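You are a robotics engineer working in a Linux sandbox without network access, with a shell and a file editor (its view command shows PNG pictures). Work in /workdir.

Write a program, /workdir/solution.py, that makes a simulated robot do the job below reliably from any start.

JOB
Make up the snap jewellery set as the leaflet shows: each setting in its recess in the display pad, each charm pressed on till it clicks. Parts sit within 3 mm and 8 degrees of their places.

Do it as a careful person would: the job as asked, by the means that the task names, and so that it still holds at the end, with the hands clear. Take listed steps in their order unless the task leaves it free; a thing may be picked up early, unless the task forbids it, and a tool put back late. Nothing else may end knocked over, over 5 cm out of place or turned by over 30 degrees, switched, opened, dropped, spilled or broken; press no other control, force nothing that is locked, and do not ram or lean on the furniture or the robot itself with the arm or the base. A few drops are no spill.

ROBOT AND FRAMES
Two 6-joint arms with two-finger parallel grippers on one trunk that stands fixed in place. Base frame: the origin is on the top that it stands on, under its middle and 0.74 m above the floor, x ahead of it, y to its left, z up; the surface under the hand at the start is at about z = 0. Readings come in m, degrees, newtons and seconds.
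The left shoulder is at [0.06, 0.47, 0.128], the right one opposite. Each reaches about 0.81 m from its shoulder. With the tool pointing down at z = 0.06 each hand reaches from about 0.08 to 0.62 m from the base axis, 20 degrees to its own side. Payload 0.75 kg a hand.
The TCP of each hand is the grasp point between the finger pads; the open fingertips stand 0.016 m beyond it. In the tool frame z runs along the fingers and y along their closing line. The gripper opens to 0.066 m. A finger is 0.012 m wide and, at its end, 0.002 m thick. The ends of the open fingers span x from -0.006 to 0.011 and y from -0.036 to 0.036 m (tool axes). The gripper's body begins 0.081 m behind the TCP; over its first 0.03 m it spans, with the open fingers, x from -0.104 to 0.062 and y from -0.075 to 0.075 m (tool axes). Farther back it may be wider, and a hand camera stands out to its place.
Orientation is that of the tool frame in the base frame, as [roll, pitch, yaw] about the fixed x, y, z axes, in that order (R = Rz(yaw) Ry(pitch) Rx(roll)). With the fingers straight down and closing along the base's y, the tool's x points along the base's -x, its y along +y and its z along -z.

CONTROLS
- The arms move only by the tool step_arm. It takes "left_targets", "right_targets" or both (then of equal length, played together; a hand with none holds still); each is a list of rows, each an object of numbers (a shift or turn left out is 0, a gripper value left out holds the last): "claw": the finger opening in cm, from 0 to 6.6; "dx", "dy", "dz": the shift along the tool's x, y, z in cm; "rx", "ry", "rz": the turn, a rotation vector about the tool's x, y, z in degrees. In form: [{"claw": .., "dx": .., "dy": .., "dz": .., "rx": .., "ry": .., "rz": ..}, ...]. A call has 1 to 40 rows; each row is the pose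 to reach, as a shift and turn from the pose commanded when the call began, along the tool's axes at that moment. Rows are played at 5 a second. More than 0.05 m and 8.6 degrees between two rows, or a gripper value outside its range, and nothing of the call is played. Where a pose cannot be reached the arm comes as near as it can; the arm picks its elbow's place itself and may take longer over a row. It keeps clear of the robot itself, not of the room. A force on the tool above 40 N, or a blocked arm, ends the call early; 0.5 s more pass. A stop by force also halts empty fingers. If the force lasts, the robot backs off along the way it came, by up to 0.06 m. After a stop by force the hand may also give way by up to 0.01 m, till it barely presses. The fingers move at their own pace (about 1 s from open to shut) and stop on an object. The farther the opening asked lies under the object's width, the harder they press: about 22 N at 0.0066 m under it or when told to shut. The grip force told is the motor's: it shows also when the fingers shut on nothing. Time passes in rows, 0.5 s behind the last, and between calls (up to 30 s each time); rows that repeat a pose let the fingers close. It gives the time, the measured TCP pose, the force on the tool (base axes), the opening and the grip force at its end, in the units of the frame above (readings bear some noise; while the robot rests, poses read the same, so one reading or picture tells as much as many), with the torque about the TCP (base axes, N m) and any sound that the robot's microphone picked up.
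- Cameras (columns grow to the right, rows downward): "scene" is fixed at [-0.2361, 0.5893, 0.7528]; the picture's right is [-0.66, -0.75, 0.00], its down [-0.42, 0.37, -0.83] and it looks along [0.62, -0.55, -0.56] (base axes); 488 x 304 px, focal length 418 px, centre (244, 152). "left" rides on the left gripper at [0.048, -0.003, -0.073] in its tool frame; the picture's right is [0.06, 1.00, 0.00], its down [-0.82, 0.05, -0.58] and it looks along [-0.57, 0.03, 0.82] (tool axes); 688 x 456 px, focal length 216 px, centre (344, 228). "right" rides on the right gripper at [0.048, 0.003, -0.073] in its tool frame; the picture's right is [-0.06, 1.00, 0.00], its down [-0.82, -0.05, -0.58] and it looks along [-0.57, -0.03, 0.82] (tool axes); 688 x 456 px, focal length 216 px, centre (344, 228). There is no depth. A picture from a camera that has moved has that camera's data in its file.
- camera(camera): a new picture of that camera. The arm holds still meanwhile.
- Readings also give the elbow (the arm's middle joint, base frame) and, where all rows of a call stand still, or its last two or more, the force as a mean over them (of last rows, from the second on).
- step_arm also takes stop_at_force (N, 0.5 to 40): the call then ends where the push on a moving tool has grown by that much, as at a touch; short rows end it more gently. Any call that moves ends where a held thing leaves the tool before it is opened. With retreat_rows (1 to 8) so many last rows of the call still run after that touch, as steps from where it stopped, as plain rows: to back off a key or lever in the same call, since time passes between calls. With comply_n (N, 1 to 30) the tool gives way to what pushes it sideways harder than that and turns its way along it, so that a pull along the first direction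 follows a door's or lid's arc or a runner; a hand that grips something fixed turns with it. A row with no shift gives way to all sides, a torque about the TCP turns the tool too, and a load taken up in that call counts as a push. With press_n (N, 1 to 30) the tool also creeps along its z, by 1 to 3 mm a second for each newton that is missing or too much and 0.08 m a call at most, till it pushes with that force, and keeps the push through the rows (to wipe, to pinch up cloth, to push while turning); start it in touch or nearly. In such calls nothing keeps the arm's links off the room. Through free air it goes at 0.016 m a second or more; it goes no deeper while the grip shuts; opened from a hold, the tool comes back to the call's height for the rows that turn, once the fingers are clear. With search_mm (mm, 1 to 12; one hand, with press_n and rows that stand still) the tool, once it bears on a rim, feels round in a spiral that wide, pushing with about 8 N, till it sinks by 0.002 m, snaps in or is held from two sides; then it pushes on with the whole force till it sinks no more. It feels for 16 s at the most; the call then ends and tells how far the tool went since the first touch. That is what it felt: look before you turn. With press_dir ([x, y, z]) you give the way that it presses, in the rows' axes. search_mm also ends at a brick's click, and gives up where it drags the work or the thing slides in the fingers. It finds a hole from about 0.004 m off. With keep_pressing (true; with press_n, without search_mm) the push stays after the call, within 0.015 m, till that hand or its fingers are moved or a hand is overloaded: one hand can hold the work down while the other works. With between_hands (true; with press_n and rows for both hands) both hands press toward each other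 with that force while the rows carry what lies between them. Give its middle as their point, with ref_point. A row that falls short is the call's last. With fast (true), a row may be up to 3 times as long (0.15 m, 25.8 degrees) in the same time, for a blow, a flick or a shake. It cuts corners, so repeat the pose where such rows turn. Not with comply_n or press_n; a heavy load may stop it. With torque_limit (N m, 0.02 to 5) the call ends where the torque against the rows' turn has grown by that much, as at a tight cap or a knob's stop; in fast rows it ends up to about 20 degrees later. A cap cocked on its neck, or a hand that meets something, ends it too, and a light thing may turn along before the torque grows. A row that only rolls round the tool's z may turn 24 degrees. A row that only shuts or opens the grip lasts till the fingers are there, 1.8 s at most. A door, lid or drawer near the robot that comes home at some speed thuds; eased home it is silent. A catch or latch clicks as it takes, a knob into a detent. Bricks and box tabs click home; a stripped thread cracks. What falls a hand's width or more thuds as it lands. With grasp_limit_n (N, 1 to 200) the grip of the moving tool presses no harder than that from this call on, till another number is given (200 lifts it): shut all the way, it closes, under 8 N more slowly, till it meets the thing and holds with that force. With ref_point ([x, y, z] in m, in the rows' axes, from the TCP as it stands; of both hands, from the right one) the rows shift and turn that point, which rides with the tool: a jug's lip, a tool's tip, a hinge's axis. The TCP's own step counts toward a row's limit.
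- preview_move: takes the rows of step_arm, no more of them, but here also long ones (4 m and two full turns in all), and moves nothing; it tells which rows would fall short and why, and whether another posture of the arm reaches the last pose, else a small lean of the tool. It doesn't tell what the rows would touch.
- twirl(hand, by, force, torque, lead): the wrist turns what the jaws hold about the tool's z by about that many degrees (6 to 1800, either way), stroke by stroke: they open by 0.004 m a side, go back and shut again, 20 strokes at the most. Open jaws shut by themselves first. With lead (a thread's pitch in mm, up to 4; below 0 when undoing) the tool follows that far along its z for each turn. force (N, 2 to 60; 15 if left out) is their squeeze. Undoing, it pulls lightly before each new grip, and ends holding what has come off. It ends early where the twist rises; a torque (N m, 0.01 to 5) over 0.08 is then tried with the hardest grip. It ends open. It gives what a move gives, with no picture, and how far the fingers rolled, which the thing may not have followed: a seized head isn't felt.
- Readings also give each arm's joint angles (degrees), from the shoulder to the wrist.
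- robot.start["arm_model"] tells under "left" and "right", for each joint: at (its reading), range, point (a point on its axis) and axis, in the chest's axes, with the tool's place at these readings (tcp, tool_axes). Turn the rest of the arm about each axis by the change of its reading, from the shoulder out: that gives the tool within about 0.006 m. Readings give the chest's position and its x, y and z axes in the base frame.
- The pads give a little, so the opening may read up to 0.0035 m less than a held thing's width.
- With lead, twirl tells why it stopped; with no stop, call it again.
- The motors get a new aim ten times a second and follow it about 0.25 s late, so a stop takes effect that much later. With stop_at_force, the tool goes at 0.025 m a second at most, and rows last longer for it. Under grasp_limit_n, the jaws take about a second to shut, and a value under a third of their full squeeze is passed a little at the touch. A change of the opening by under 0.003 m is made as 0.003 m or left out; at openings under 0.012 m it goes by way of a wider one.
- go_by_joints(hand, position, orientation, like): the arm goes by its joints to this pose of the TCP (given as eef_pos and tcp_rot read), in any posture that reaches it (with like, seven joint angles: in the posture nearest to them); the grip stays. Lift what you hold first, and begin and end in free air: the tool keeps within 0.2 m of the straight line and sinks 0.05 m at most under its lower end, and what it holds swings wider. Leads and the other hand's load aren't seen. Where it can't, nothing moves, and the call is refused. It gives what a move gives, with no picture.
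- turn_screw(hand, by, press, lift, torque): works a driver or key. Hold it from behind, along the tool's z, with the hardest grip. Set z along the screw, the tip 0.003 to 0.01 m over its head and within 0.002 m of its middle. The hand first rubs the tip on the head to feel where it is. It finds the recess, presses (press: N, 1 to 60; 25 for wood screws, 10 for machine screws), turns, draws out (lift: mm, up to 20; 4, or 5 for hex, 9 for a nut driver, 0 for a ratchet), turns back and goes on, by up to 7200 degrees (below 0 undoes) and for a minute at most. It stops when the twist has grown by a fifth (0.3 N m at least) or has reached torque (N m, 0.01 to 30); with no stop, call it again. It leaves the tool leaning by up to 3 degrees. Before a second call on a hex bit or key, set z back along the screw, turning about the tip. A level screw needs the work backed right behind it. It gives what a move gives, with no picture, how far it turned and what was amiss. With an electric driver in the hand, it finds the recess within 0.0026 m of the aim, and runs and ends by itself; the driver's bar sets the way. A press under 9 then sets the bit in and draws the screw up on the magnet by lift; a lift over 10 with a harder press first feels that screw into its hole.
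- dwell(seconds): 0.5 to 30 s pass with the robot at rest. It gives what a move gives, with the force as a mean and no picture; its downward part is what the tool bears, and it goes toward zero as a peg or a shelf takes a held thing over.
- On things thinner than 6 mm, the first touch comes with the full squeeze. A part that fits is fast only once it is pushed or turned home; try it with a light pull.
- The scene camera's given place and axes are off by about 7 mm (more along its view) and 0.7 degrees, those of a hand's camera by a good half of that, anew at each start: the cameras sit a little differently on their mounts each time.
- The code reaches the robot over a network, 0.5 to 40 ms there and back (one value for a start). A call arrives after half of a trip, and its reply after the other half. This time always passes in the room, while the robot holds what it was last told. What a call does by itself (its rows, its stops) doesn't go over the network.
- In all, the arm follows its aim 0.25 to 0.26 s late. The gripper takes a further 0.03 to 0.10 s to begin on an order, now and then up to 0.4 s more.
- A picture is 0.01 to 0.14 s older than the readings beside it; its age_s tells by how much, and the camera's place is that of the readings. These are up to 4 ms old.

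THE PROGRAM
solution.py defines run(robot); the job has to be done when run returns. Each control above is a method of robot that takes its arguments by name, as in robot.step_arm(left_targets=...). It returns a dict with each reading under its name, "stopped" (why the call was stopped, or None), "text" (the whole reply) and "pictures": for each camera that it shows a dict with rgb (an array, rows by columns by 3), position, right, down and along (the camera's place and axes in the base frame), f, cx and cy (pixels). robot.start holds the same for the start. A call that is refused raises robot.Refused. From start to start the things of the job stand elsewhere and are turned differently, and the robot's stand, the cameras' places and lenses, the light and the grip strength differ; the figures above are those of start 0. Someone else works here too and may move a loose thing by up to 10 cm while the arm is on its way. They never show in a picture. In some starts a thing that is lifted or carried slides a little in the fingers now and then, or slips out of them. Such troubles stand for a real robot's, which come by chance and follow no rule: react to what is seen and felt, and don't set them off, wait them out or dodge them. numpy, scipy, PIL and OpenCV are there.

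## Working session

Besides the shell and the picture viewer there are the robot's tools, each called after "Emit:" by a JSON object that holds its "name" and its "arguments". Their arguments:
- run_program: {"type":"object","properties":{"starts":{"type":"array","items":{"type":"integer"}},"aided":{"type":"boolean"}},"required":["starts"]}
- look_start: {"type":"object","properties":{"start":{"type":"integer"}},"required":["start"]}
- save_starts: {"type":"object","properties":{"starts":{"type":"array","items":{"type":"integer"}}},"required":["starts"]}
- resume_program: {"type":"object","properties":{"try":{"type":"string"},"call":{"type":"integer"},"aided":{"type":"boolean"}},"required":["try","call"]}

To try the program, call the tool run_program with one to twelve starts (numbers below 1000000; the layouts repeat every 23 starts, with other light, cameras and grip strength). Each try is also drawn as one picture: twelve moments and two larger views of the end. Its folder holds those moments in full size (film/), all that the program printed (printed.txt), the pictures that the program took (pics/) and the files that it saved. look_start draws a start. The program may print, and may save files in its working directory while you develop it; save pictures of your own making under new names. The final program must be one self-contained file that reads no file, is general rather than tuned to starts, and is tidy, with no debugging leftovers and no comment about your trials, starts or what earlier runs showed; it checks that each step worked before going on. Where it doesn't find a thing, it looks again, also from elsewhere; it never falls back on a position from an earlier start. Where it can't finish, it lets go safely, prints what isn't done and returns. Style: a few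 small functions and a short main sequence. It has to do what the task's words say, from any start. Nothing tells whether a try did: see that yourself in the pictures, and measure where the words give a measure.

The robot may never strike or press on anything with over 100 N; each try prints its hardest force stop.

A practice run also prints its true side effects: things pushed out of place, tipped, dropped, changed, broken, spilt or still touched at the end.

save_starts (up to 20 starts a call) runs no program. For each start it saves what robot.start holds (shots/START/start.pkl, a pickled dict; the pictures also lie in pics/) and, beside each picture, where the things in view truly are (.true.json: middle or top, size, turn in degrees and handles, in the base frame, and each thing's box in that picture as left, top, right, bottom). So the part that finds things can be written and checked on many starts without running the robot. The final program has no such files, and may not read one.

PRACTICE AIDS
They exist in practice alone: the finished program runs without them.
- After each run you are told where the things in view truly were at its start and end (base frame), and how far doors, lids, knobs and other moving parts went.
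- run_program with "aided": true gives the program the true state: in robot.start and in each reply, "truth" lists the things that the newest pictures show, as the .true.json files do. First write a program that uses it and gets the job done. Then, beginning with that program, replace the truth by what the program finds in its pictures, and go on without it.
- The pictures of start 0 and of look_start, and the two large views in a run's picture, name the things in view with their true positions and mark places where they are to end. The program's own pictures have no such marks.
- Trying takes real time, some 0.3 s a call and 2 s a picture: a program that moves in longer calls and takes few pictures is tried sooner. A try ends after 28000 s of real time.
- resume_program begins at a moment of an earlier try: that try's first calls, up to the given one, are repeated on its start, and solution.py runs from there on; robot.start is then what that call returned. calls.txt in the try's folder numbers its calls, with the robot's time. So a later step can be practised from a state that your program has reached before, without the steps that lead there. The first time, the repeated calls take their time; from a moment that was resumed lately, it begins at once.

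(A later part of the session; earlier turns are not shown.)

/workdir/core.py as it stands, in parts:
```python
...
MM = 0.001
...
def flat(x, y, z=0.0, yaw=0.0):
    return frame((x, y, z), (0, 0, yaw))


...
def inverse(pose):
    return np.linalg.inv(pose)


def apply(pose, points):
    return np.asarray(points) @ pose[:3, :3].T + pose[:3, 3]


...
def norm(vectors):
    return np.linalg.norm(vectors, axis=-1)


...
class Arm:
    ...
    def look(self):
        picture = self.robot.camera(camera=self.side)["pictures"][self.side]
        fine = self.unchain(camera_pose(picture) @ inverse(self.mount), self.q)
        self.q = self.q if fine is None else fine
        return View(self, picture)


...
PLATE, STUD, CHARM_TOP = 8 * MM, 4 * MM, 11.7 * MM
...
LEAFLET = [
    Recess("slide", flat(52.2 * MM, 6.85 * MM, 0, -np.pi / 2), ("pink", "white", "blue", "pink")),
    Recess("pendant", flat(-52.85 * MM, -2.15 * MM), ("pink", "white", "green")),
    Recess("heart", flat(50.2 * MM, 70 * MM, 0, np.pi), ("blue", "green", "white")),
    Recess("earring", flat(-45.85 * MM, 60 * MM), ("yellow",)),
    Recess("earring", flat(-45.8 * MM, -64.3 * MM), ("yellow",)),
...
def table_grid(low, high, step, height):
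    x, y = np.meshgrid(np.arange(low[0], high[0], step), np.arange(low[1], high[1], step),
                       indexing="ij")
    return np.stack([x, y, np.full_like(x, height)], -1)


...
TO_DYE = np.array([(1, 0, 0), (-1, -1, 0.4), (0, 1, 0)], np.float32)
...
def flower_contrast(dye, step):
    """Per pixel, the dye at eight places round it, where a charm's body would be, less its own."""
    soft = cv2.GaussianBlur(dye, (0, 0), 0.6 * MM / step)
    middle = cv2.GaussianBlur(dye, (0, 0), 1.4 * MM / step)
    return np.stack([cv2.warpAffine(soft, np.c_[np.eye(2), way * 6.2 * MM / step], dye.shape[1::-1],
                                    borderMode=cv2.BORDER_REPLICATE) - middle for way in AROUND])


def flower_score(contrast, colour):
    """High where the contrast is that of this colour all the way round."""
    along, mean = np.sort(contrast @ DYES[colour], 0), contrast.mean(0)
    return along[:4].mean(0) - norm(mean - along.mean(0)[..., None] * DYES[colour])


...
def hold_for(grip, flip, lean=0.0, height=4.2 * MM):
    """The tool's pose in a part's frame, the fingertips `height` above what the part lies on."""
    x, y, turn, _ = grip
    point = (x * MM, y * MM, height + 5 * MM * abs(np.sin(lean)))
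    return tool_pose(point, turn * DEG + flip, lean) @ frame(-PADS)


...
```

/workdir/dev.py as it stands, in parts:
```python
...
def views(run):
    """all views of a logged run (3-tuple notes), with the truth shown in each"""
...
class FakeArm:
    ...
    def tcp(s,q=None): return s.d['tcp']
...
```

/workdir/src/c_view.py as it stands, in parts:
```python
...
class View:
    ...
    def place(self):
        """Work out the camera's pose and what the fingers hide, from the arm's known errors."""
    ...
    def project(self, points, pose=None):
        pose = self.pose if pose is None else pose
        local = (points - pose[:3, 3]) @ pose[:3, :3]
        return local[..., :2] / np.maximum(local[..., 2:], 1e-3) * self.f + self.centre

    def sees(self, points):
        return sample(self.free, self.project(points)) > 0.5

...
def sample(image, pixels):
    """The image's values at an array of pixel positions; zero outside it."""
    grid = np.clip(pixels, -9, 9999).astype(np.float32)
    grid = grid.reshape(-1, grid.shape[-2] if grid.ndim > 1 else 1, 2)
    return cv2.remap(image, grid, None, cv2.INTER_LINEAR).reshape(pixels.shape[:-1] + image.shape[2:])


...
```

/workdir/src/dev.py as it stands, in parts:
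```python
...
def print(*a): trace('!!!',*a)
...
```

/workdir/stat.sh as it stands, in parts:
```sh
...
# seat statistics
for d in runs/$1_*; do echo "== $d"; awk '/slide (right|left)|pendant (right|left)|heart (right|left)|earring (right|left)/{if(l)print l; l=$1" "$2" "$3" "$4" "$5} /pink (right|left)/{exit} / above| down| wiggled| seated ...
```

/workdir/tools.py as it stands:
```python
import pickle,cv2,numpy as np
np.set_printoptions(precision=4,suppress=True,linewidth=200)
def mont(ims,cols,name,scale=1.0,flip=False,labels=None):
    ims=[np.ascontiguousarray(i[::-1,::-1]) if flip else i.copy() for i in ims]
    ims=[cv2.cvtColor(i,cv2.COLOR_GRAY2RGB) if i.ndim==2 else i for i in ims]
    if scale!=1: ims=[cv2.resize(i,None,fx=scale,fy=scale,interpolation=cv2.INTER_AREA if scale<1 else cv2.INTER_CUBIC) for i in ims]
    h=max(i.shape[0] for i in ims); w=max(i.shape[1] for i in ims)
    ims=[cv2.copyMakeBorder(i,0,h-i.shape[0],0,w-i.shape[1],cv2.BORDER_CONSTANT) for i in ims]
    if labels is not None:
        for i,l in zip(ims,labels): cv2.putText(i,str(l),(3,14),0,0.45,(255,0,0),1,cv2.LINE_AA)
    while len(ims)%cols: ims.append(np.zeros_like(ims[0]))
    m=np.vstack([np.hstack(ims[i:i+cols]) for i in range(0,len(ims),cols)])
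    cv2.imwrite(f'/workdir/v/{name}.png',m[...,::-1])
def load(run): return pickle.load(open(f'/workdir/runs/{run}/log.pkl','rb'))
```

Emit:
{"name": "run_program", "arguments": {"starts": [0,1,3,5,6,7,8,9,10,11,12,14], "aided": true}}

```text
start 0: the program ran to its end; ended at 811 s after 505 calls; force stops 0; side effects: none; picture: runs/016_start0/film.png
truly, at the start (base frame, m): hair slide middle [0.479, 0.023, 0.006], turned -94.0 degrees; long pendant middle [0.382, 0.059, 0.006], turned -93.0 degrees; heart brooch middle [0.308, -0.022, 0.006], turned -88.0 degrees; drop earring middle [0.237, 0.069, 0.006], turned -23.0 degrees; drop earring middle [0.296, 0.052, 0.006], turned 165.0 degrees; pink snap charm middle [0.207, -0.259, 0.006], turned -89.0 degrees; white snap charm middle [0.096, -0.333, 0.006], turned 21.0 degrees; blue snap charm middle [0.412, -0.377, 0.006], turned 175.0 degrees; pink snap charm middle [0.564, -0.446, 0.006], turned -162.0 degrees; green snap charm middle [0.496, -0.373, 0.006], turned 27.0 degrees; white snap charm middle [0.195, -0.537, 0.006], turned 66.0 degrees; pink snap charm middle [0.25, -0.049, 0.006], turned 146.0 degrees; blue snap charm middle [0.222, -0.429, 0.006], turned 148.0 degrees; green snap charm middle [0.184, -0.165, 0.006], turned -11.0 degrees; white snap charm middle [0.355, -0.543, 0.006], turned -116.0 degrees; yellow snap charm middle [0.313, -0.487, 0.006], turned -149.0 degrees
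truly, at the end (base frame, m): hair slide middle [0.427, -0.225, 0.021], turned -90.0 degrees; long pendant middle [0.352, -0.19, 0.021], turned -91.0 degrees; heart brooch middle [0.411, -0.118, 0.021], turned -91.0 degrees; drop earring middle [0.335, -0.252, 0.021], turned -91.0 degrees; drop earring middle [0.336, -0.129, 0.021], turned -89.0 degrees; pink snap charm middle [0.427, -0.18, 0.029], turned -104.0 degrees; white snap charm middle [0.427, -0.206, 0.029], turned 35.0 degrees; blue snap charm middle [0.427, -0.232, 0.029], turned -110.0 degrees; pink snap charm middle [0.374, -0.19, 0.029], turned -12.0 degrees; green snap charm middle [0.425, -0.133, 0.029], turned 71.0 degrees; white snap charm middle [0.4, -0.118, 0.029], turned 80.0 degrees; pink snap charm middle [0.427, -0.258, 0.029], turned 146.0 degrees; blue snap charm middle [0.425, -0.104, 0.029], turned -152.0 degrees; green snap charm middle [0.322, -0.19, 0.029], turned -71.0 degrees; white snap charm middle [0.348, -0.19, 0.029], turned -88.0 degrees; yellow snap charm middle [0.329, -0.252, 0.029], turned -104.0 degrees
166 earring into its recess: it is no longer there
505 Not done: white charm on the pendant
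real 1507 cpu 83 calls 604

start 1: the program ran to its end; ended at 666 s after 432 calls; force stops 0; side effects: none; picture: runs/016_start1/film.png
truly, at the start (base frame, m): hair slide middle [0.41, 0.018, 0.006], turned -95.0 degrees; long pendant middle [0.167, -0.184, 0.006], turned -70.0 degrees; heart brooch middle [0.305, 0.036, 0.006], turned -165.0 degrees; drop earring middle [0.147, 0.076, 0.006], turned -123.0 degrees; drop earring middle [0.292, -0.42, 0.006], turned -104.0 degrees; pink snap charm middle [0.152, -0.32, 0.006], turned -154.0 degrees; white snap charm middle [0.399, -0.457, 0.006], turned -90.0 degrees; blue snap charm middle [0.256, -0.201, 0.006], turned 172.0 degrees; pink snap charm middle [0.248, -0.508, 0.006], turned -135.0 degrees; green snap charm middle [0.269, -0.343, 0.006], turned -102.0 degrees; white snap charm middle [0.478, -0.378, 0.006], turned 166.0 degrees; pink snap charm middle [0.559, -0.445, 0.006], turned 17.0 degrees; blue snap charm middle [0.223, -0.303, 0.006], turned -23.0 degrees; green snap charm middle [0.361, -0.5, 0.006], turned 140.0 degrees; white snap charm middle [0.504, -0.43, 0.006], turned 155.0 degrees; yellow snap charm middle [0.204, -0.371, 0.006], turned 64.0 degrees
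truly, at the end (base frame, m): hair slide middle [0.427, -0.227, 0.021], turned -91.0 degrees; long pendant middle [0.351, -0.19, 0.021], turned -89.0 degrees; heart brooch middle [0.411, -0.119, 0.021], turned -89.0 degrees; drop earring middle [0.335, -0.253, 0.021], turned -91.0 degrees; drop earring middle [0.335, -0.129, 0.021], turned -90.0 degrees; pink snap charm middle [0.427, -0.182, 0.029], turned -170.0 degrees; white snap charm middle [0.347, -0.19, 0.029], turned -75.0 degrees; blue snap charm middle [0.427, -0.234, 0.029], turned -128.0 degrees; pink snap charm middle [0.373, -0.19, 0.029], turned -88.0 degrees; green snap charm middle [0.321, -0.191, 0.029], turned -119.0 degrees; white snap charm middle [0.427, -0.208, 0.029], turned -135.0 degrees; pink snap charm middle [0.426, -0.26, 0.029], turned -178.0 degrees; blue snap charm middle [0.424, -0.104, 0.029], turned -22.0 degrees; green snap charm middle [0.425, -0.133, 0.029], turned -145.0 degrees; white snap charm middle [0.4, -0.119, 0.029], turned -39.0 degrees; yellow snap charm middle [0.328, -0.129, 0.029], turned 80.0 degrees
432 All done.
real 1313 cpu 62 calls 513

start 3: the program ran to its end; ended at 473 s after 289 calls; force stops 0; side effects: none; picture: runs/016_start3/film.png
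truly, at the start (base frame, m): hair slide middle [0.222, -0.027, 0.006], turned 177.0 degrees; long pendant middle [0.404, 0.07, 0.006], turned -86.0 degrees; heart brooch middle [0.363, 0.003, 0.006], turned -90.0 degrees; drop earring middle [0.221, 0.066, 0.006], turned -175.0 degrees; drop earring middle [0.317, 0.07, 0.006], turned -85.0 degrees; pink snap charm middle [0.236, -0.247, 0.006], turned 5.0 degrees; white snap charm middle [0.563, -0.443, 0.006], turned -141.0 degrees; blue snap charm middle [0.357, -0.348, 0.006], turned 81.0 degrees; pink snap charm middle [0.391, -0.502, 0.006], turned 146.0 degrees; green snap charm middle [0.177, -0.238, 0.006], turned -85.0 degrees; white snap charm middle [0.318, -0.381, 0.006], turned -126.0 degrees; pink snap charm middle [0.472, -0.347, 0.006], turned -164.0 degrees; blue snap charm middle [0.213, -0.172, 0.006], turned -20.0 degrees; green snap charm middle [0.233, -0.375, 0.006], turned 79.0 degrees; white snap charm middle [0.318, -0.463, 0.006], turned 45.0 degrees; yellow snap charm middle [0.172, -0.352, 0.006], turned 44.0 degrees
truly, at the end (base frame, m): hair slide middle [0.427, -0.226, 0.021], turned -90.0 degrees; long pendant middle [0.352, -0.19, 0.021], turned -90.0 degrees; heart brooch middle [0.411, -0.118, 0.021], turned -89.0 degrees; drop earring middle [0.221, 0.066, 0.006], turned -175.0 degrees; drop earring middle [0.333, 0.091, 0.006], turned -72.0 degrees; pink snap charm middle [0.236, -0.247, 0.006], turned 5.0 degrees; white snap charm middle [0.563, -0.443, 0.006], turned -141.0 degrees; blue snap charm middle [0.357, -0.348, 0.006], turned 81.0 degrees; pink snap charm middle [0.391, -0.502, 0.006], turned 146.0 degrees; green snap charm middle [0.177, -0.238, 0.006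], turned -85.0 degrees; white snap charm middle [0.318, -0.381, 0.006], turned -126.0 degrees; pink snap charm middle [0.472, -0.347, 0.006], turned -164.0 degrees; blue snap charm middle [0.213, -0.172, 0.006], turned -20.0 degrees; green snap charm middle [0.233, -0.375, 0.006], turned 79.0 degrees; white snap charm middle [0.318, -0.463, 0.006], turned 45.0 degrees; yellow snap charm middle [0.172, -0.352, 0.006], turned 44.0 degrees
155 earring into its recess: the fingers did not close on it
182 earring into its recess: the fingers did not close on it
209 earring into its recess: the fingers did not close on it
242 earring into its recess: there is no way to grip it
250 earring into its recess: there is no way to grip it
280 earring into its recess: there is no way to grip it
288 earring into its recess: there is no way to grip it
288 Giving up: 7 attempts were in vain
289 Not done: earring into its recess; earring into its recess; pink charm on the slide; white charm on the slide; blue charm on the slide; pink charm on the slide; pink charm on the pendant; white charm on the pendant; green charm on the pendant; blue charm on the heart; green charm on the heart; white charm on the heart; yellow charm on the earring; yellow charm on the earring
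real 885 cpu 94 calls 383

start 5: the program ran to its end; ended at 714 s after 462 calls; force stops 0; side effects: none; picture: runs/016_start5/film.png
truly, at the start (base frame, m): hair slide middle [0.491, 0.028, 0.006], turned -102.0 degrees; long pendant middle [0.382, -0.006, 0.006], turned 175.0 degrees; heart brooch middle [0.233, -0.114, 0.006], turned -121.0 degrees; drop earring middle [0.188, -0.019, 0.006], turned 70.0 degrees; drop earring middle [0.32, 0.011, 0.006], turned 113.0 degrees; pink snap charm middle [0.347, -0.539, 0.006], turned 153.0 degrees; white snap charm middle [0.186, -0.346, 0.006], turned -85.0 degrees; blue snap charm middle [0.272, -0.545, 0.006], turned -153.0 degrees; pink snap charm middle [0.28, -0.381, 0.006], turned -170.0 degrees; green snap charm middle [0.377, -0.382, 0.006], turned -82.0 degrees; white snap charm middle [0.219, -0.281, 0.006], turned -130.0 degrees; pink snap charm middle [0.353, -0.42, 0.006], turned 127.0 degrees; blue snap charm middle [0.539, -0.445, 0.006], turned 165.0 degrees; green snap charm middle [0.387, -0.468, 0.006], turned 59.0 degrees; white snap charm middle [0.488, -0.163, 0.006], turned -2.0 degrees; yellow snap charm middle [0.197, -0.215, 0.006], turned 138.0 degrees
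truly, at the end (base frame, m): hair slide middle [0.428, -0.226, 0.021], turned -90.0 degrees; long pendant middle [0.353, -0.19, 0.021], turned -89.0 degrees; heart brooch middle [0.411, -0.119, 0.021], turned -90.0 degrees; drop earring middle [0.336, -0.253, 0.021], turned -89.0 degrees; drop earring middle [0.337, -0.128, 0.021], turned -89.0 degrees; pink snap charm middle [0.374, -0.19, 0.029], turned -145.0 degrees; white snap charm middle [0.4, -0.119, 0.029], turned 31.0 degrees; blue snap charm middle [0.425, -0.104, 0.029], turned -93.0 degrees; pink snap charm middle [0.428, -0.181, 0.029], turned -156.0 degrees; green snap charm middle [0.322, -0.191, 0.029], turned -97.0 degrees; white snap charm middle [0.348, -0.19, 0.029], turned -174.0 degrees; pink snap charm middle [0.428, -0.259, 0.029], turned -162.0 degrees; blue snap charm middle [0.428, -0.233, 0.029], turned -91.0 degrees; green snap charm middle [0.425, -0.133, 0.029], turned 119.0 degrees; white snap charm middle [0.428, -0.207, 0.029], turned 88.0 degrees; yellow snap charm middle [0.33, -0.253, 0.029], turned 108.0 degrees
462 All done.
real 1398 cpu 64 calls 547

start 6: the program ran to its end; ended at 756 s after 491 calls; force stops 0; side effects: none; picture: runs/016_start6/film.png
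truly, at the start (base frame, m): hair slide middle [0.472, 0.029, 0.006], turned -66.0 degrees; long pendant middle [0.26, 0.021, 0.006], turned -2.0 degrees; heart brooch middle [0.355, 0.025, 0.006], turned 26.0 degrees; drop earring middle [0.186, -0.227, 0.006], turned 56.0 degrees; drop earring middle [0.215, -0.31, 0.006], turned -70.0 degrees; pink snap charm middle [0.249, -0.139, 0.006], turned -17.0 degrees; white snap charm middle [0.398, -0.346, 0.006], turned 153.0 degrees; blue snap charm middle [0.455, -0.569, 0.006], turned 36.0 degrees; pink snap charm middle [0.42, -0.407, 0.006], turned -30.0 degrees; green snap charm middle [0.088, -0.311, 0.006], turned -96.0 degrees; white snap charm middle [0.59, -0.479, 0.006], turned -42.0 degrees; blue snap charm middle [0.499, -0.165, 0.006], turned 166.0 degrees; white snap charm middle [0.317, -0.4, 0.006], turned -180.0 degrees; yellow snap charm middle [0.373, -0.448, 0.006], turned 52.0 degrees; moulding base plate middle [0.375, 0.374, 0.033], turned -90.0 degrees; mould box leaflet middle [0.639, 0.374, 0.133], turned -90.0 degrees
truly, at the end (base frame, m): hair slide middle [0.427, -0.226, 0.021], turned -90.0 degrees; long pendant middle [0.352, -0.19, 0.021], turned -89.0 degrees; heart brooch middle [0.411, -0.119, 0.021], turned -90.0 degrees; drop earring middle [0.336, -0.128, 0.021], turned -88.0 degrees; drop earring middle [0.335, -0.252, 0.021], turned -88.0 degrees; pink snap charm middle [0.427, -0.181, 0.029], turned -48.0 degrees; white snap charm middle [0.427, -0.207, 0.029], turned -146.0 degrees; blue snap charm middle [0.425, -0.104, 0.029], turned -1.0 degrees; pink snap charm middle [0.374, -0.189, 0.029], turned 16.0 degrees; green snap charm middle [0.425, -0.133, 0.029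], turned -95.0 degrees; white snap charm middle [0.4, -0.119, 0.029], turned 153.0 degrees; pink snap charm middle [0.427, -0.259, 0.029], turned 128.0 degrees; blue snap charm middle [0.427, -0.233, 0.029], turned -163.0 degrees; green snap charm middle [0.322, -0.19, 0.029], turned 72.0 degrees; white snap charm middle [0.348, -0.19, 0.029], turned 165.0 degrees; yellow snap charm middle [0.329, -0.129, 0.029], turned -175.0 degrees
90 slide into its recess: the fingers did not close on it
491 All done.
real 1491 cpu 80 calls 587

start 7: the program ran to its end; ended at 237 s after 136 calls; force stops 0; side effects: none; picture: runs/016_start7/film.png
truly, at the start (base frame, m): hair slide middle [0.604, 0.088, 0.006], turned 31.0 degrees; long pendant middle [0.437, -0.015, 0.006], turned -64.0 degrees; heart brooch middle [0.324, 0.012, 0.006], turned 105.0 degrees; drop earring middle [0.175, 0.08, 0.006], turned -112.0 degrees; drop earring middle [0.129, -0.031, 0.006], turned 55.0 degrees; pink snap charm middle [0.495, -0.218, 0.006], turned 111.0 degrees; white snap charm middle [0.597, -0.474, 0.006], turned 151.0 degrees; blue snap charm middle [0.362, -0.376, 0.006], turned -123.0 degrees; pink snap charm middle [0.228, -0.465, 0.006], turned -115.0 degrees; green snap charm middle [0.175, -0.161, 0.006], turned -105.0 degrees; white snap charm middle [0.296, -0.347, 0.006], turned -74.0 degrees; pink snap charm middle [0.336, -0.468, 0.006], turned -157.0 degrees; blue snap charm middle [0.315, -0.387, 0.006], turned -76.0 degrees; green snap charm middle [0.246, -0.308, 0.006], turned -45.0 degrees; white snap charm middle [0.423, -0.478, 0.006], turned 58.0 degrees; yellow snap charm middle [0.467, -0.35, 0.006], turned 43.0 degrees
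truly, at the end (base frame, m): hair slide middle [0.604, 0.088, 0.006], turned 31.0 degrees; long pendant middle [0.437, -0.015, 0.006], turned -64.0 degrees; heart brooch middle [0.324, 0.012, 0.006], turned 105.0 degrees; drop earring middle [0.175, 0.08, 0.006], turned -112.0 degrees; drop earring middle [0.129, -0.031, 0.006], turned 55.0 degrees; pink snap charm middle [0.495, -0.218, 0.006], turned 111.0 degrees; white snap charm middle [0.597, -0.474, 0.006], turned 151.0 degrees; blue snap charm middle [0.362, -0.376, 0.006], turned -123.0 degrees; green snap charm middle [0.175, -0.161, 0.006], turned -105.0 degrees; white snap charm middle [0.296, -0.347, 0.006], turned -74.0 degrees; pink snap charm middle [0.336, -0.468, 0.006], turned -157.0 degrees; blue snap charm middle [0.315, -0.387, 0.006], turned -76.0 degrees; green snap charm middle [0.246, -0.308, 0.006], turned -45.0 degrees; white snap charm middle [0.423, -0.478, 0.006], turned 58.0 degrees; yellow snap charm middle [0.467, -0.35, 0.006], turned 43.0 degrees; yellow snap charm middle [0.412, -0.338, 0.006], turned 55.0 degrees
43 slide into its recess: there is no way to grip it
51 slide into its recess: there is no way to grip it
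59 slide into its recess: there is no way to grip it
89 slide into its recess: there is no way to grip it
97 slide into its recess: there is no way to grip it
127 slide into its recess: there is no way to grip it
135 slide into its recess: there is no way to grip it
135 Giving up: 7 attempts were in vain
136 Not done: slide into its recess; pendant into its recess; heart into its recess; earring into its recess; earring into its recess; pink charm on the slide; white charm on the slide; blue charm on the slide; pink charm on the slide; pink charm on the pendant; white charm on the pendant; green charm on the pendant; blue charm on the heart; green charm on the heart; white charm on the heart; yellow charm on the earring; yellow charm on the earring
real 544 cpu 94 calls 205

start 8: the program ran to its end; ended at 717 s after 447 calls; force stops 0; side effects: none; picture: runs/016_start8/film.png
truly, at the start (base frame, m): hair slide middle [0.434, 0.065, 0.006], turned 175.0 degrees; long pendant middle [0.331, -0.004, 0.006], turned -89.0 degrees; heart brooch middle [0.26, -0.072, 0.006], turned -22.0 degrees; drop earring middle [0.079, -0.043, 0.006], turned 38.0 degrees; drop earring middle [0.104, -0.211, 0.006], turned -148.0 degrees; pink snap charm middle [0.13, -0.356, 0.006], turned 80.0 degrees; white snap charm middle [0.396, -0.212, 0.006], turned 55.0 degrees; blue snap charm middle [0.313, -0.483, 0.006], turned -154.0 degrees; pink snap charm middle [-0.022, -0.31, 0.006], turned 45.0 degrees; green snap charm middle [0.292, -0.387, 0.006], turned 163.0 degrees; white snap charm middle [0.353, -0.38, 0.006], turned 93.0 degrees; pink snap charm middle [0.207, -0.481, 0.006], turned 15.0 degrees; blue snap charm middle [0.337, -0.533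, 0.006], turned 119.0 degrees; green snap charm middle [0.533, -0.541, 0.006], turned -165.0 degrees; white snap charm middle [0.395, -0.549, 0.006], turned 50.0 degrees; yellow snap charm middle [0.383, -0.42, 0.006], turned 164.0 degrees
truly, at the end (base frame, m): hair slide middle [0.326, -0.277, 0.021], turned -90.0 degrees; long pendant middle [0.252, -0.24, 0.021], turned -89.0 degrees; heart brooch middle [0.311, -0.168, 0.021], turned -90.0 degrees; drop earring middle [0.235, -0.303, 0.021], turned -92.0 degrees; drop earring middle [0.235, -0.179, 0.021], turned -90.0 degrees; pink snap charm middle [0.326, -0.232, 0.029], turned 65.0 degrees; white snap charm middle [0.326, -0.258, 0.029], turned -20.0 degrees; blue snap charm middle [0.326, -0.284, 0.029], turned -78.0 degrees; pink snap charm middle [0.326, -0.31, 0.029], turned 106.0 degrees; blue snap charm middle [0.325, -0.154, 0.029], turned -165.0 degrees; green snap charm middle [0.325, -0.183, 0.029], turned -46.0 degrees; yellow snap charm middle [0.228, -0.302, 0.029], turned -167.0 degrees; yellow snap charm middle [0.229, -0.179, 0.029], turned -33.0 degrees; mould box leaflet middle [0.539, 0.324, 0.133], turned -90.0 degrees; moulding base plate middle [0.275, 0.324, 0.033], turned -90.0 degrees; jewellery set leaflet middle [0.54, -0.227, 0.133], turned -89.0 degrees
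447 Not done: white charm on the pendant
real 1407 cpu 91 calls 547

start 9: the program ran to its end; ended at 638 s after 413 calls; force stops 0; side effects: none; picture: runs/016_start9/film.png
truly, at the start (base frame, m): hair slide middle [0.46, 0.035, 0.006], turned -134.0 degrees; long pendant middle [0.296, -0.002, 0.006], turned -32.0 degrees; heart brooch middle [0.201, -0.248, 0.006], turned -153.0 degrees; drop earring middle [0.127, 0.047, 0.006], turned -156.0 degrees; drop earring middle [0.496, -0.182, 0.006], turned -10.0 degrees; pink snap charm middle [0.359, -0.45, 0.006], turned -109.0 degrees; white snap charm middle [0.223, -0.166, 0.006], turned 94.0 degrees; blue snap charm middle [0.42, -0.465, 0.006], turned -40.0 degrees; pink snap charm middle [0.208, -0.471, 0.006], turned 48.0 degrees; green snap charm middle [0.268, -0.381, 0.006], turned -26.0 degrees; white snap charm middle [0.404, -0.512, 0.006], turned 143.0 degrees; pink snap charm middle [0.376, -0.333, 0.006], turned -8.0 degrees; blue snap charm middle [0.492, -0.481, 0.006], turned -170.0 degrees; green snap charm middle [0.267, -0.579, 0.006], turned 54.0 degrees; white snap charm middle [0.294, -0.52, 0.006], turned -116.0 degrees; yellow snap charm middle [0.187, -0.34, 0.006], turned 116.0 degrees
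truly, at the end (base frame, m): hair slide middle [0.426, -0.226, 0.021], turned -90.0 degrees; long pendant middle [0.352, -0.19, 0.021], turned -89.0 degrees; heart brooch middle [0.411, -0.118, 0.021], turned -90.0 degrees; drop earring middle [0.335, -0.252, 0.021], turned -89.0 degrees; drop earring middle [0.335, -0.129, 0.021], turned -91.0 degrees; pink snap charm middle [0.426, -0.259, 0.029], turned -19.0 degrees; white snap charm middle [0.426, -0.207, 0.029], turned 109.0 degrees; blue snap charm middle [0.426, -0.233, 0.029], turned 51.0 degrees; pink snap charm middle [0.373, -0.189, 0.029], turned 94.0 degrees; green snap charm middle [0.321, -0.19, 0.029], turned -42.0 degrees; white snap charm middle [0.347, -0.19, 0.029], turned 159.0 degrees; pink snap charm middle [0.427, -0.181, 0.029], turned -38.0 degrees; blue snap charm middle [0.424, -0.104, 0.029], turned -124.0 degrees; green snap charm middle [0.424, -0.133, 0.029], turned 69.0 degrees; white snap charm middle [0.399, -0.118, 0.029], turned -102.0 degrees; yellow snap charm middle [0.329, -0.252, 0.029], turned 116.0 degrees
413 All done.
real 1255 cpu 63 calls 494

start 10: the program ran to its end; ended at 1256 s after 815 calls; force stops 0; side effects: none; picture: runs/016_start10/film.png
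truly, at the start (base frame, m): hair slide middle [0.498, 0.059, 0.006], turned -94.0 degrees; long pendant middle [0.363, -0.001, 0.006], turned -170.0 degrees; heart brooch middle [0.295, -0.025, 0.006], turned -91.0 degrees; drop earring middle [0.234, -0.173, 0.006], turned 9.0 degrees; drop earring middle [0.17, -0.177, 0.006], turned 144.0 degrees; pink snap charm middle [0.363, -0.349, 0.006], turned -178.0 degrees; white snap charm middle [0.488, -0.152, 0.006], turned 117.0 degrees; blue snap charm middle [0.269, -0.36, 0.006], turned -112.0 degrees; pink snap charm middle [0.334, -0.464, 0.006], turned -161.0 degrees; green snap charm middle [0.476, -0.492, 0.006], turned -148.0 degrees; white snap charm middle [0.225, -0.519, 0.006], turned 101.0 degrees; pink snap charm middle [0.116, -0.266, 0.006], turned 132.0 degrees; blue snap charm middle [0.23, -0.246, 0.006], turned 109.0 degrees; green snap charm middle [0.342, -0.559, 0.006], turned -28.0 degrees; white snap charm middle [0.504, -0.374, 0.006], turned -85.0 degrees; yellow snap charm middle [0.227, -0.392, 0.006], turned 15.0 degrees
truly, at the end (base frame, m): hair slide middle [0.428, -0.225, 0.021], turned -90.0 degrees; long pendant middle [0.352, -0.19, 0.021], turned -90.0 degrees; heart brooch middle [0.412, -0.118, 0.021], turned -88.0 degrees; drop earring middle [0.336, -0.128, 0.021], turned -90.0 degrees; drop earring middle [0.336, -0.252, 0.021], turned -90.0 degrees; pink snap charm middle [0.428, -0.18, 0.029], turned -162.0 degrees; white snap charm middle [0.428, -0.206, 0.029], turned -152.0 degrees; blue snap charm middle [0.425, -0.103, 0.029], turned -96.0 degrees; pink snap charm middle [0.374, -0.189, 0.029], turned -115.0 degrees; green snap charm middle [0.322,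 -0.19, 0.029], turned -144.0 degrees; white snap charm middle [0.383, -0.394, 0.006], turned 125.0 degrees; pink snap charm middle [0.428, -0.258, 0.029], turned 147.0 degrees; blue snap charm middle [0.428, -0.232, 0.029], turned 154.0 degrees; green snap charm middle [0.426, -0.132, 0.029], turned 17.0 degrees; white snap charm middle [0.348, -0.19, 0.029], turned -129.0 degrees; yellow snap charm middle [0.11, -0.344, 0.006], turned 94.0 degrees
347 green charm on the pendant: it did not snap on
361 green charm on the pendant: the fingers did not close on it
379 green charm on the pendant: the fingers did not close on it
501 white charm on the heart: row 15 (right hand): the held thing left the tool
554 white charm on the heart: it was not found
606 white charm on the heart: it was not found
658 white charm on the heart: it was not found
710 white charm on the heart: it was not found
762 white charm on the heart: it was not found
814 white charm on the heart: it was not found
814 Giving up: 7 attempts were in vain
815 Not done: white charm on the heart; yellow charm on the earring; yellow charm on the earring
real 2227 cpu 250 calls 1085

start 11: the program ran to its end; ended at 662 s after 428 calls; force stops 0; side effects: none; picture: runs/016_start11/film.png
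truly, at the start (base frame, m): hair slide middle [0.444, -0.089, 0.006], turned -86.0 degrees; long pendant middle [0.333, 0.01, 0.006], turned -80.0 degrees; heart brooch middle [0.314, -0.072, 0.006], turned -80.0 degrees; drop earring middle [0.081, -0.021, 0.006], turned 92.0 degrees; drop earring middle [0.131, -0.131, 0.006], turned 20.0 degrees; pink snap charm middle [0.167, -0.308, 0.006], turned 26.0 degrees; white snap charm middle [0.426, -0.437, 0.006], turned 93.0 degrees; blue snap charm middle [0.157, -0.25, 0.006], turned -13.0 degrees; pink snap charm middle [0.284, -0.614, 0.006], turned 3.0 degrees; green snap charm middle [0.132, -0.195, 0.006], turned 87.0 degrees; white snap charm middle [0.456, -0.278, 0.006], turned -165.0 degrees; pink snap charm middle [0.285, -0.448, 0.006], turned -107.0 degrees; blue snap charm middle [0.209, -0.267, 0.006], turned 161.0 degrees; green snap charm middle [0.207, -0.164, 0.006], turned -147.0 degrees; white snap charm middle [0.579, -0.509, 0.006], turned 19.0 degrees; yellow snap charm middle [0.124, -0.357, 0.006], turned -37.0 degrees
truly, at the end (base frame, m): hair slide middle [0.376, -0.276, 0.021], turned -90.0 degrees; long pendant middle [0.302, -0.24, 0.021], turned -89.0 degrees; heart brooch middle [0.361, -0.169, 0.021], turned -90.0 degrees; drop earring middle [0.285, -0.302, 0.021], turned -90.0 degrees; drop earring middle [0.285, -0.178, 0.021], turned -89.0 degrees; pink snap charm middle [0.376, -0.231, 0.029], turned 11.0 degrees; white snap charm middle [0.297, -0.24, 0.029], turned 93.0 degrees; blue snap charm middle [0.375, -0.154, 0.029], turned -28.0 degrees; pink snap charm middle [0.323, -0.239, 0.029], turned -10.0 degrees; green snap charm middle [0.375, -0.183, 0.029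], turned 87.0 degrees; white snap charm middle [0.376, -0.257, 0.029], turned -133.0 degrees; pink snap charm middle [0.377, -0.309, 0.029], turned -32.0 degrees; blue snap charm middle [0.376, -0.283, 0.029], turned -138.0 degrees; white snap charm middle [0.35, -0.169, 0.029], turned -41.0 degrees; mould box leaflet middle [0.589, 0.324, 0.133], turned -90.0 degrees; display pad middle [0.325, -0.238, 0.009], turned -90.0 degrees
428 All done.
real 1296 cpu 64 calls 509

start 12: the program ran to its end; ended at 509 s after 288 calls; force stops 0; side effects: none; picture: runs/016_start12/film.png
truly, at the start (base frame, m): hair slide middle [0.465, 0.014, 0.006], turned -82.0 degrees; long pendant middle [0.367, 0.064, 0.006], turned -100.0 degrees; heart brooch middle [0.364, -0.022, 0.006], turned -103.0 degrees; drop earring middle [0.243, 0.065, 0.006], turned 63.0 degrees; drop earring middle [0.254, -0.026, 0.006], turned -22.0 degrees; pink snap charm middle [0.227, -0.115, 0.006], turned -38.0 degrees; white snap charm middle [0.073, -0.337, 0.006], turned -18.0 degrees; blue snap charm middle [0.263, -0.355, 0.006], turned -146.0 degrees; pink snap charm middle [0.151, -0.307, 0.006], turned 113.0 degrees; green snap charm middle [0.192, -0.389, 0.006], turned -22.0 degrees; white snap charm middle [0.199, -0.178, 0.006], turned -176.0 degrees; pink snap charm middle [0.234, -0.299, 0.006], turned -137.0 degrees; blue snap charm middle [0.494, -0.086, 0.006], turned 147.0 degrees; green snap charm middle [0.305, -0.332, 0.006], turned 166.0 degrees; white snap charm middle [0.499, -0.474, 0.006], turned -179.0 degrees; yellow snap charm middle [0.49, -0.238, 0.006], turned -113.0 degrees
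truly, at the end (base frame, m): hair slide middle [0.427, -0.226, 0.021], turned -90.0 degrees; long pendant middle [0.366, 0.057, 0.006], turned -99.0 degrees; heart brooch middle [0.364, -0.022, 0.006], turned -103.0 degrees; drop earring middle [0.243, 0.065, 0.006], turned 63.0 degrees; drop earring middle [0.254, -0.026, 0.006], turned -22.0 degrees; pink snap charm middle [0.227, -0.115, 0.006], turned -38.0 degrees; white snap charm middle [0.073, -0.337, 0.006], turned -18.0 degrees; blue snap charm middle [0.263, -0.355, 0.006], turned -146.0 degrees; pink snap charm middle [0.151, -0.307, 0.006], turned 113.0 degrees; green snap charm middle [0.192, -0.389, 0.006], turned -22.0 degrees; white snap charm middle [0.199, -0.178, 0.006], turned -176.0 degrees; pink snap charm middle [0.234, -0.299, 0.006], turned -137.0 degrees; blue snap charm middle [0.494, -0.086, 0.006], turned 147.0 degrees; green snap charm middle [0.305, -0.332, 0.006], turned 166.0 degrees; white snap charm middle [0.499, -0.474, 0.006], turned -179.0 degrees; yellow snap charm middle [0.49, -0.238, 0.006], turned -113.0 degrees
114 pendant into its recess: it does not show between the fingers
139 pendant into its recess: it does not show between the fingers
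160 pendant into its recess: it does not show between the fingers
202 pendant into its recess: it does not show between the fingers
222 pendant into its recess: it does not show between the fingers
264 pendant into its recess: it does not show between the fingers
284 pendant into its recess: it does not show between the fingers
284 Giving up: 7 attempts were in vain
288 Not done: pendant into its recess; heart into its recess; earring into its recess; earring into its recess; pink charm on the slide; white charm on the slide; blue charm on the slide; pink charm on the slide; pink charm on the pendant; white charm on the pendant; green charm on the pendant; blue charm on the heart; green charm on the heart; white charm on the heart; yellow charm on the earring; yellow charm on the earring
real 920 cpu 117 calls 384

start 14: the program ran to its end; ended at 694 s after 418 calls; force stops 0; side effects: none; picture: runs/016_start14/film.png
truly, at the start (base frame, m): hair slide middle [0.493, 0.004, 0.006], turned -96.0 degrees; long pendant middle [0.402, 0.035, 0.006], turned -119.0 degrees; heart brooch middle [0.305, 0.023, 0.006], turned 176.0 degrees; drop earring middle [0.094, -0.054, 0.006], turned -16.0 degrees; drop earring middle [0.497, 0.111, 0.006], turned -49.0 degrees; pink snap charm middle [0.355, -0.35, 0.006], turned 170.0 degrees; white snap charm middle [0.462, -0.412, 0.006], turned -88.0 degrees; blue snap charm middle [0.295, -0.38, 0.006], turned 112.0 degrees; pink snap charm middle [0.299, -0.544, 0.006], turned -152.0 degrees; green snap charm middle [0.183, -0.361, 0.006], turned -110.0 degrees; white snap charm middle [0.368, -0.039, 0.006], turned 64.0 degrees; pink snap charm middle [0.213, -0.46, 0.006], turned 150.0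 degrees; green snap charm middle [0.512, -0.299, 0.006], turned 67.0 degrees; white snap charm middle [0.406, -0.477, 0.006], turned 78.0 degrees; yellow snap charm middle [0.252, -0.289, 0.006], turned 90.0 degrees; yellow snap charm middle [0.237, -0.051, 0.006], turned -46.0 degrees
truly, at the end (base frame, m): hair slide middle [0.426, -0.227, 0.021], turned -90.0 degrees; long pendant middle [0.352, -0.19, 0.021], turned -90.0 degrees; heart brooch middle [0.313, -0.004, 0.006], turned -92.0 degrees; drop earring middle [0.094, -0.054, 0.006], turned -16.0 degrees; drop earring middle [0.497, 0.111, 0.006], turned -49.0 degrees; pink snap charm middle [0.355, -0.35, 0.006], turned 170.0 degrees; white snap charm middle [0.462, -0.412, 0.006], turned -88.0 degrees; blue snap charm middle [0.295, -0.38, 0.006], turned 112.0 degrees; pink snap charm middle [0.299, -0.544, 0.006], turned -152.0 degrees; green snap charm middle [0.183, -0.361, 0.006], turned -110.0 degrees; white snap charm middle [0.368, -0.039, 0.006], turned 64.0 degrees; pink snap charm middle [0.213, -0.46, 0.006], turned 150.0 degrees; blue snap charm middle [0.487, -0.115, 0.006], turned -84.0 degrees; white snap charm middle [0.406, -0.477, 0.006], turned 78.0 degrees; yellow snap charm middle [0.252, -0.289, 0.006], turned 90.0 degrees; yellow snap charm middle [0.237, -0.051, 0.006], turned -46.0 degrees
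147 heart into its recess: it is no longer there
187 heart into its recess: it rests on the rim of its recess
204 heart into its recess: it does not show between the fingers
261 heart into its recess: it is no longer there
296 heart into its recess: it does not show between the fingers
380 heart into its recess: it rests on the rim of its recess
414 heart into its recess: it does not show between the fingers
414 Giving up: 7 attempts were in vain
418 Not done: heart into its recess; earring into its recess; earring into its recess; pink charm on the slide; white charm on the slide; blue charm on the slide; pink charm on the slide; pink charm on the pendant; white charm on the pendant; green charm on the pendant; blue charm on the heart; green charm on the heart; white charm on the heart; yellow charm on the earring; yellow charm on the earring
real 1307 cpu 133 calls 552
```

```bash
cd /workdir; cat > d.sh <<'E'
#!/bin/bash
# d.sh RUN START FROM TO [grep -v pattern]
awk -v a=$3 -v b=$4 '{n=substr($1,2)+0} n>=a&&n<=b' runs/$1_start$2/detail.txt | grep -v "${5:-zzz}" | sed 's/  */ /g;s/\[ /[/g' | awk '{if($1==p){$1="";printf ";%s",$0}else{p=$1;printf " %s",$0}}'; echo; echo
E
chmod +x d.sh; ./d.sh 016 3 125 156 "found\|pad"; ./d.sh 016 12 75 114 "found\|pad"; ./d.sh 016 14 140 204 "pad \|fit 1... 0\.[0-4]"
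cat > look.py <<'E'
# look.py RUN:call,call ... [crop]  -> v/a.png
from dev import *
import sys
ims=[];lab=[]
for a in sys.argv[1:]:
    run,calls=a.split(':'); L=[l for l in load(run) if l[0]!='note']
    for c in calls.split(','):
        i=int(c)
        while L[i][0]!='camera': i-=1
        p=L[i][2]['pictures'][L[i][1]['camera']]['rgb']; ims.append(np.asarray(p)[20:330,164:524]); lab.append(f"{run[9:]}:{i} {L[i][1]['camera']}")
    del L
mont(ims,4,'a',0.9,labels=lab)
E
python look.py 016_start3:155,182 016_start12:114,139 016_start14:147,187,204,296
```

```text
 [126] land -1.2 -1.2 0.5 [128] land -1.9 -0.7 0.6 [131] fit 1.32 1.15 0.88; grip -1.3 [-2.6 0.3 -0.4] [134] fit 1.83 1.34 0.87; held [0. -0. 0.3] [-0. 0.4 0. ] [138] above [-0.2 0.3 -0. ] roll 9 [139] down [-0.7 -0.7 0.3] 2.3 [140] wiggled [-0.2 0.4 0.2] 2.3 [145] fit 1.61 1.55 1.0; seated 0.7 [-0.1 0.3 0.2] 0.4; earring right True 14 [0.307 0.058 0. ] [147] fit 1.86 1.33 1.0 [151] land 0.0 -3.4 0.6 [153] land -2.1 -0.6 -0.1 [155] !!! earring into its recess: the fingers did not close on it

 [75] land 1.3 -0.3 1.4 [78] fit 1.74 1.8 0.88; grip -1.0 [-0.1 -0. -0.2] [81] fit 1.58 1.84 0.88; held [-0.1 -0. 0.2] [-0. -0.2 0. ] [83] above [-0.1 -0.4 -0. ] roll -58 [84] down [-0.3 -0.8 0.7] 5.1 [85] wiggled [-0. 0. -0.2] 2.8 [90] fit 1.4 1.65 1.0; seated 0.5 [-0.3 -0.2 -0.1] 0.2; pendant left False 0 [0.344 0.075 0. ] [105] calib left 7 0.23 [107] fit 1.13 1.08 1.0 [109] land 0.0 1.1 0.7 [111] land 0.7 0.1 0.9 [114] fit 0.92 1.1 0.86; !!! pendant into its recess: it does not show between the fingers

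 [140] wiggled [1.1 -0.4 -0.1] 3.3 [145] fit 1.21 1.04 1.0; seated 0.6 [0.2 0.6 0.7] 0.8; heart right True 0 [0.32 0. 0. ] [147] fit 0.22 0.17 1.0; !!! heart into its recess: it is no longer there [149] leaflet 0.57 [0.565 -0.252] 0.7 [155] fit 1.57 0.63 1.0; fit 1.41 0.95 0.65; found heart [0.254 0.062 0. ] 0.94; found white [0.385 -0.047 0. ] 0.28; found yellow [0.255 -0.059 0. ] 0.49; heart right True 7 [0.254 0.062 0. ] [157] fit 1.4 0.88 1.0 [161] land 0.0 1.2 1.2 [163] land 0.7 -2.6 1.5 [165] land -0.8 0.1 1.3 [168] fit 1.27 0.88 0.87; grip -1.1 [-0.8 0.3 0.3] [171] fit 1.35 1.01 0.87; held [0.4 0. -0.7] [0. -0. 0.] [180] above [0.5 -1.2 -0.1] roll -106 [181] down [0.7 -1.2 0.6] 3.5 [182] wiggled [-0.1 -0.7 0.4] 5.3 [187] fit 1.36 0.87 1.0; seated 1.0 [-0.9 -0. 2.7] 2.9; !!! heart into its recess: it rests on the rim of its recess [189] leaflet 0.56 [0.565 -0.255] 1.4 [195] fit 1.53 0.96 0.88; found heart [0.443 -0.124 0.018] 0.97; found white [0.386 -0.047 0. ] 0.19; found blue [0.505 -0.122 0. ] 0.29; heart right False 0 [0.443 -0.124 0.018] [197] fit 1.48 0.79 1.0 [199] land 0.0 1.8 1.9 [201] land 1.1 -0.5 3.3 [204] fit 1.35 0.69 0.86; !!! heart into its recess: it does not show between the fingers
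```

View /workdir/v/a.png

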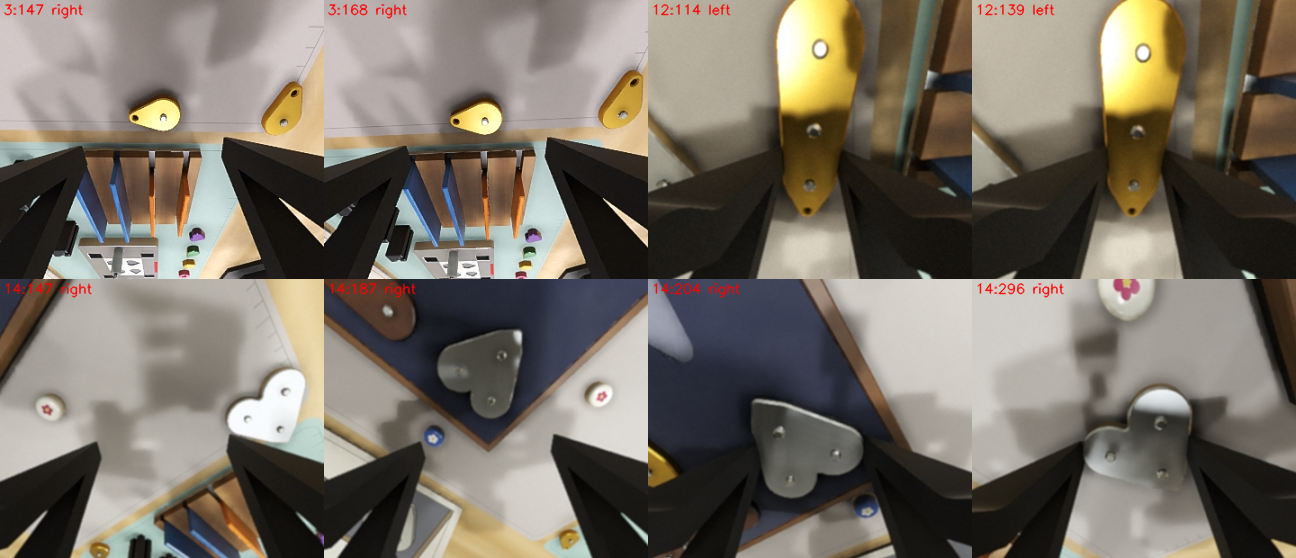

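```bash
cd /workdir; cat > t46.py <<'E'
from dev import *
L=[l for l in load('016_start3') if l[0]!='note']
for i in (153,154,155,156,157,158,182,183,184,185,209,212): print(i,L[i][2]['right_grip_width'],L[i][2]['right_grip_force'],[(t['centre'],t['yaw']) for t in L[i][2].get('truth',[]) if 'earring' in t['name'] and t['centre'][0]>0.28])
del L
L=[l for l in load('016_start10') if l[0]!='note']
for i in (337,346,355,361,500,501,502,505,508,510): print(i,L[i][0],L[i][2].get('heard'),L[i][2].get('right_eef_pos'),[(t['name'][:2],t['centre']) for t in L[i][2].get('truth',[]) if ('green' if i<400 else 'white') in t['name']])
E
python t46.py | cut -c1-220; ./d.sh 016 10 325 380 "fit\|pad \|leaf"; python look.py 016_start10:335,347,353,357,375,497,508,510; grep -h "leaflet" runs/016_start*/detail.txt | grep "^\[.\]" | cut -c5- | tr -d '\n' | sed 's/  */ /g'
```

```text
153 0.051 0.0 [([0.317, 0.07, 0.006], -85.0)]
154 0.051 0.0 [([0.317, 0.07, 0.006], -85.0)]
155 0.0 21.7 [([0.324, 0.073, 0.006], -89.0)]
156 0.0 22.2 [([0.324, 0.073, 0.006], -89.0)]
157 0.0081 0.1 [([0.324, 0.073, 0.006], -89.0)]
158 0.0081 0.0 [([0.324, 0.073, 0.006], -89.0)]
182 0.0 21.6 [([0.329, 0.078, 0.006], -88.0)]
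183 0.0 21.3 [([0.329, 0.077, 0.006], -88.0)]
184 0.0081 0.1 [([0.329, 0.077, 0.006], -88.0)]
185 0.0081 0.2 [([0.329, 0.077, 0.006], -88.0)]
209 0.0 20.2 [([0.333, 0.091, 0.006], -71.0)]
212 0.0081 0.1 [([0.333, 0.091, 0.006], -72.0)]
337 step_arm None [0.3163, -0.1788, 0.0511] [('gr', [0.315, -0.183, 0.036])]
346 step_arm None [0.3152, -0.1787, 0.0719] [('gr', [0.313, -0.184, 0.029])]
355 camera None None [('gr', [0.313, -0.184, 0.029])]
361 step_arm None [0.316, -0.1784, 0.0409] [('gr', [0.312, -0.183, 0.029])]
500 step_arm None [0.2384, -0.527, 0.076] [('wh', [0.428, -0.206, 0.029]), ('wh', [0.231, -0.522, 0.065])]
501 step_arm None [0.4017, -0.3228, 0.096] [('wh', [0.428, -0.206, 0.029]), ('wh', [0.383, -0.394, 0.006])]
502 go_by_joints None [0.402, -0.3232, 0.0961] [('wh', [0.428, -0.206, 0.029]), ('wh', [0.383, -0.394, 0.006])]
505 step_arm None [0.3769, -0.3082, 0.1689] [('wh', [0.428, -0.206, 0.029]), ('wh', [0.348, -0.19, 0.029])]
508 camera None None [('wh', [0.428, -0.206, 0.029]), ('wh', [0.383, -0.394, 0.006])]
510 camera None None [('wh', [0.428, -0.206, 0.029]), ('wh', [0.383, -0.394, 0.006]), ('wh', [0.348, -0.19, 0.029])]
 [326] grip -1.1 [-1.1 -0.2 0.2] [329] held [-7.1 -6. -0. ] [-0. -0. 0.] [338] above [-0.8 0.7 0. ] roll 31 [339] down [-0.9 1.1 1.1] 6.5 [340] = 44.3 11.2 False [341] = 44.1 15.3 False [342] = 44.0 19.8 False [343] = 44.0 22.2 False; end [-1.1 1.1 0.8] 22.2 False [347] !!! green charm on the pendant: it did not snap on [355] found green [0.316 -0.183 0.023] 0.5; green right False 0 [0.316 -0.183 0.023] [359] land 0.0 -0.1 1.2 [361] !!! green charm on the pendant: the fingers did not close on it [372] found green [0.314 -0.183 0.023] 0.49; green right False 0 [0.314 -0.183 0.023] [377] land 0.0 0.7 0.4 [379] !!! green charm on the pendant: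 the fingers did not close on it

 leaflet 0.66 [ 0.546 -0.203] 2.1 leaflet 0.65 [ 0.54 -0.194] 0.7 leaflet 0.65 [ 0.546 -0.186] 0.7 leaflet 0.63 [ 0.489 -0.24 ] 0.7 leaflet 0.64 [ 0.544 -0.207] 3.4 leaflet 0.59 [ 0.574 -0.258] 0.7 leaflet 0.59 [ 0.493 -0.089] 3.4 leaflet 0.68 [ 0.547 -0.215] 2.1 leaflet 0.66 [ 0.535 -0.183] 0.0 leaflet 0.68 [ 0.534 -0.18 ] 0.0 leaflet 0.57 [ 0.427 -0.232] 1.4 leaflet 0.66 [ 0.535 -0.227] 0.7
```

View /workdir/v/a.png

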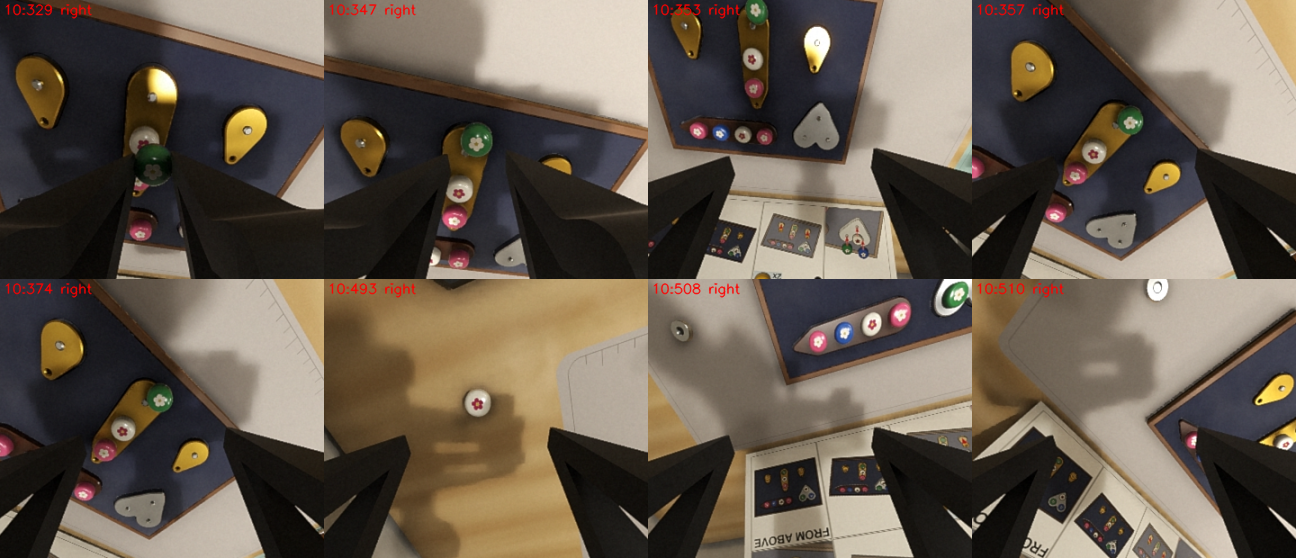

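```bash
cd /workdir; cat > t47.py <<'E'
from dev import *
ims=[];lab=[]
def show(v,pose,col,reach=7*MM):
    step, half = 0.4 * MM, np.full(2, reach + 8 * MM)
    local = table_grid(-half, half, step, 0); grid = apply(pose, local + (0, 0, CHARM_TOP))
    t=sample(v.tone, v.project(grid)); s=flower_score(flower_contrast(t@TO_DYE,step),col); m=(norm(local)<reach)*v.sees(grid)
    im=np.clip(255*((np.exp(t)-20).clip(0)/255)**0.6,0,255).astype(np.uint8); ims.append(im); lab.append(f'{v.call} {(s*m).max():.2f}')
    ims.append(np.dstack([np.clip(128+s*400,0,255)]*2+[m*160]).astype(np.uint8)); lab.append('')
V,pad,W=views('016_start10')
for v in V:
    if v.call in(326,329): show(v,v.tcp@inverse(hold_for((0,0,0,18),0,0,3.2*MM)),'green')
del V
for s in (0,8):
    V,pad,W=views(f'016_start{s}')
    for v in V:
        if v.tag=='inspect': show(v,pad@LEAFLET[1].place@flat(0.026,0,0.005),'white')
    del V
mont(ims,6,'a',2.4,labels=lab)
E
python t47.py
```

```text
(no output)
```

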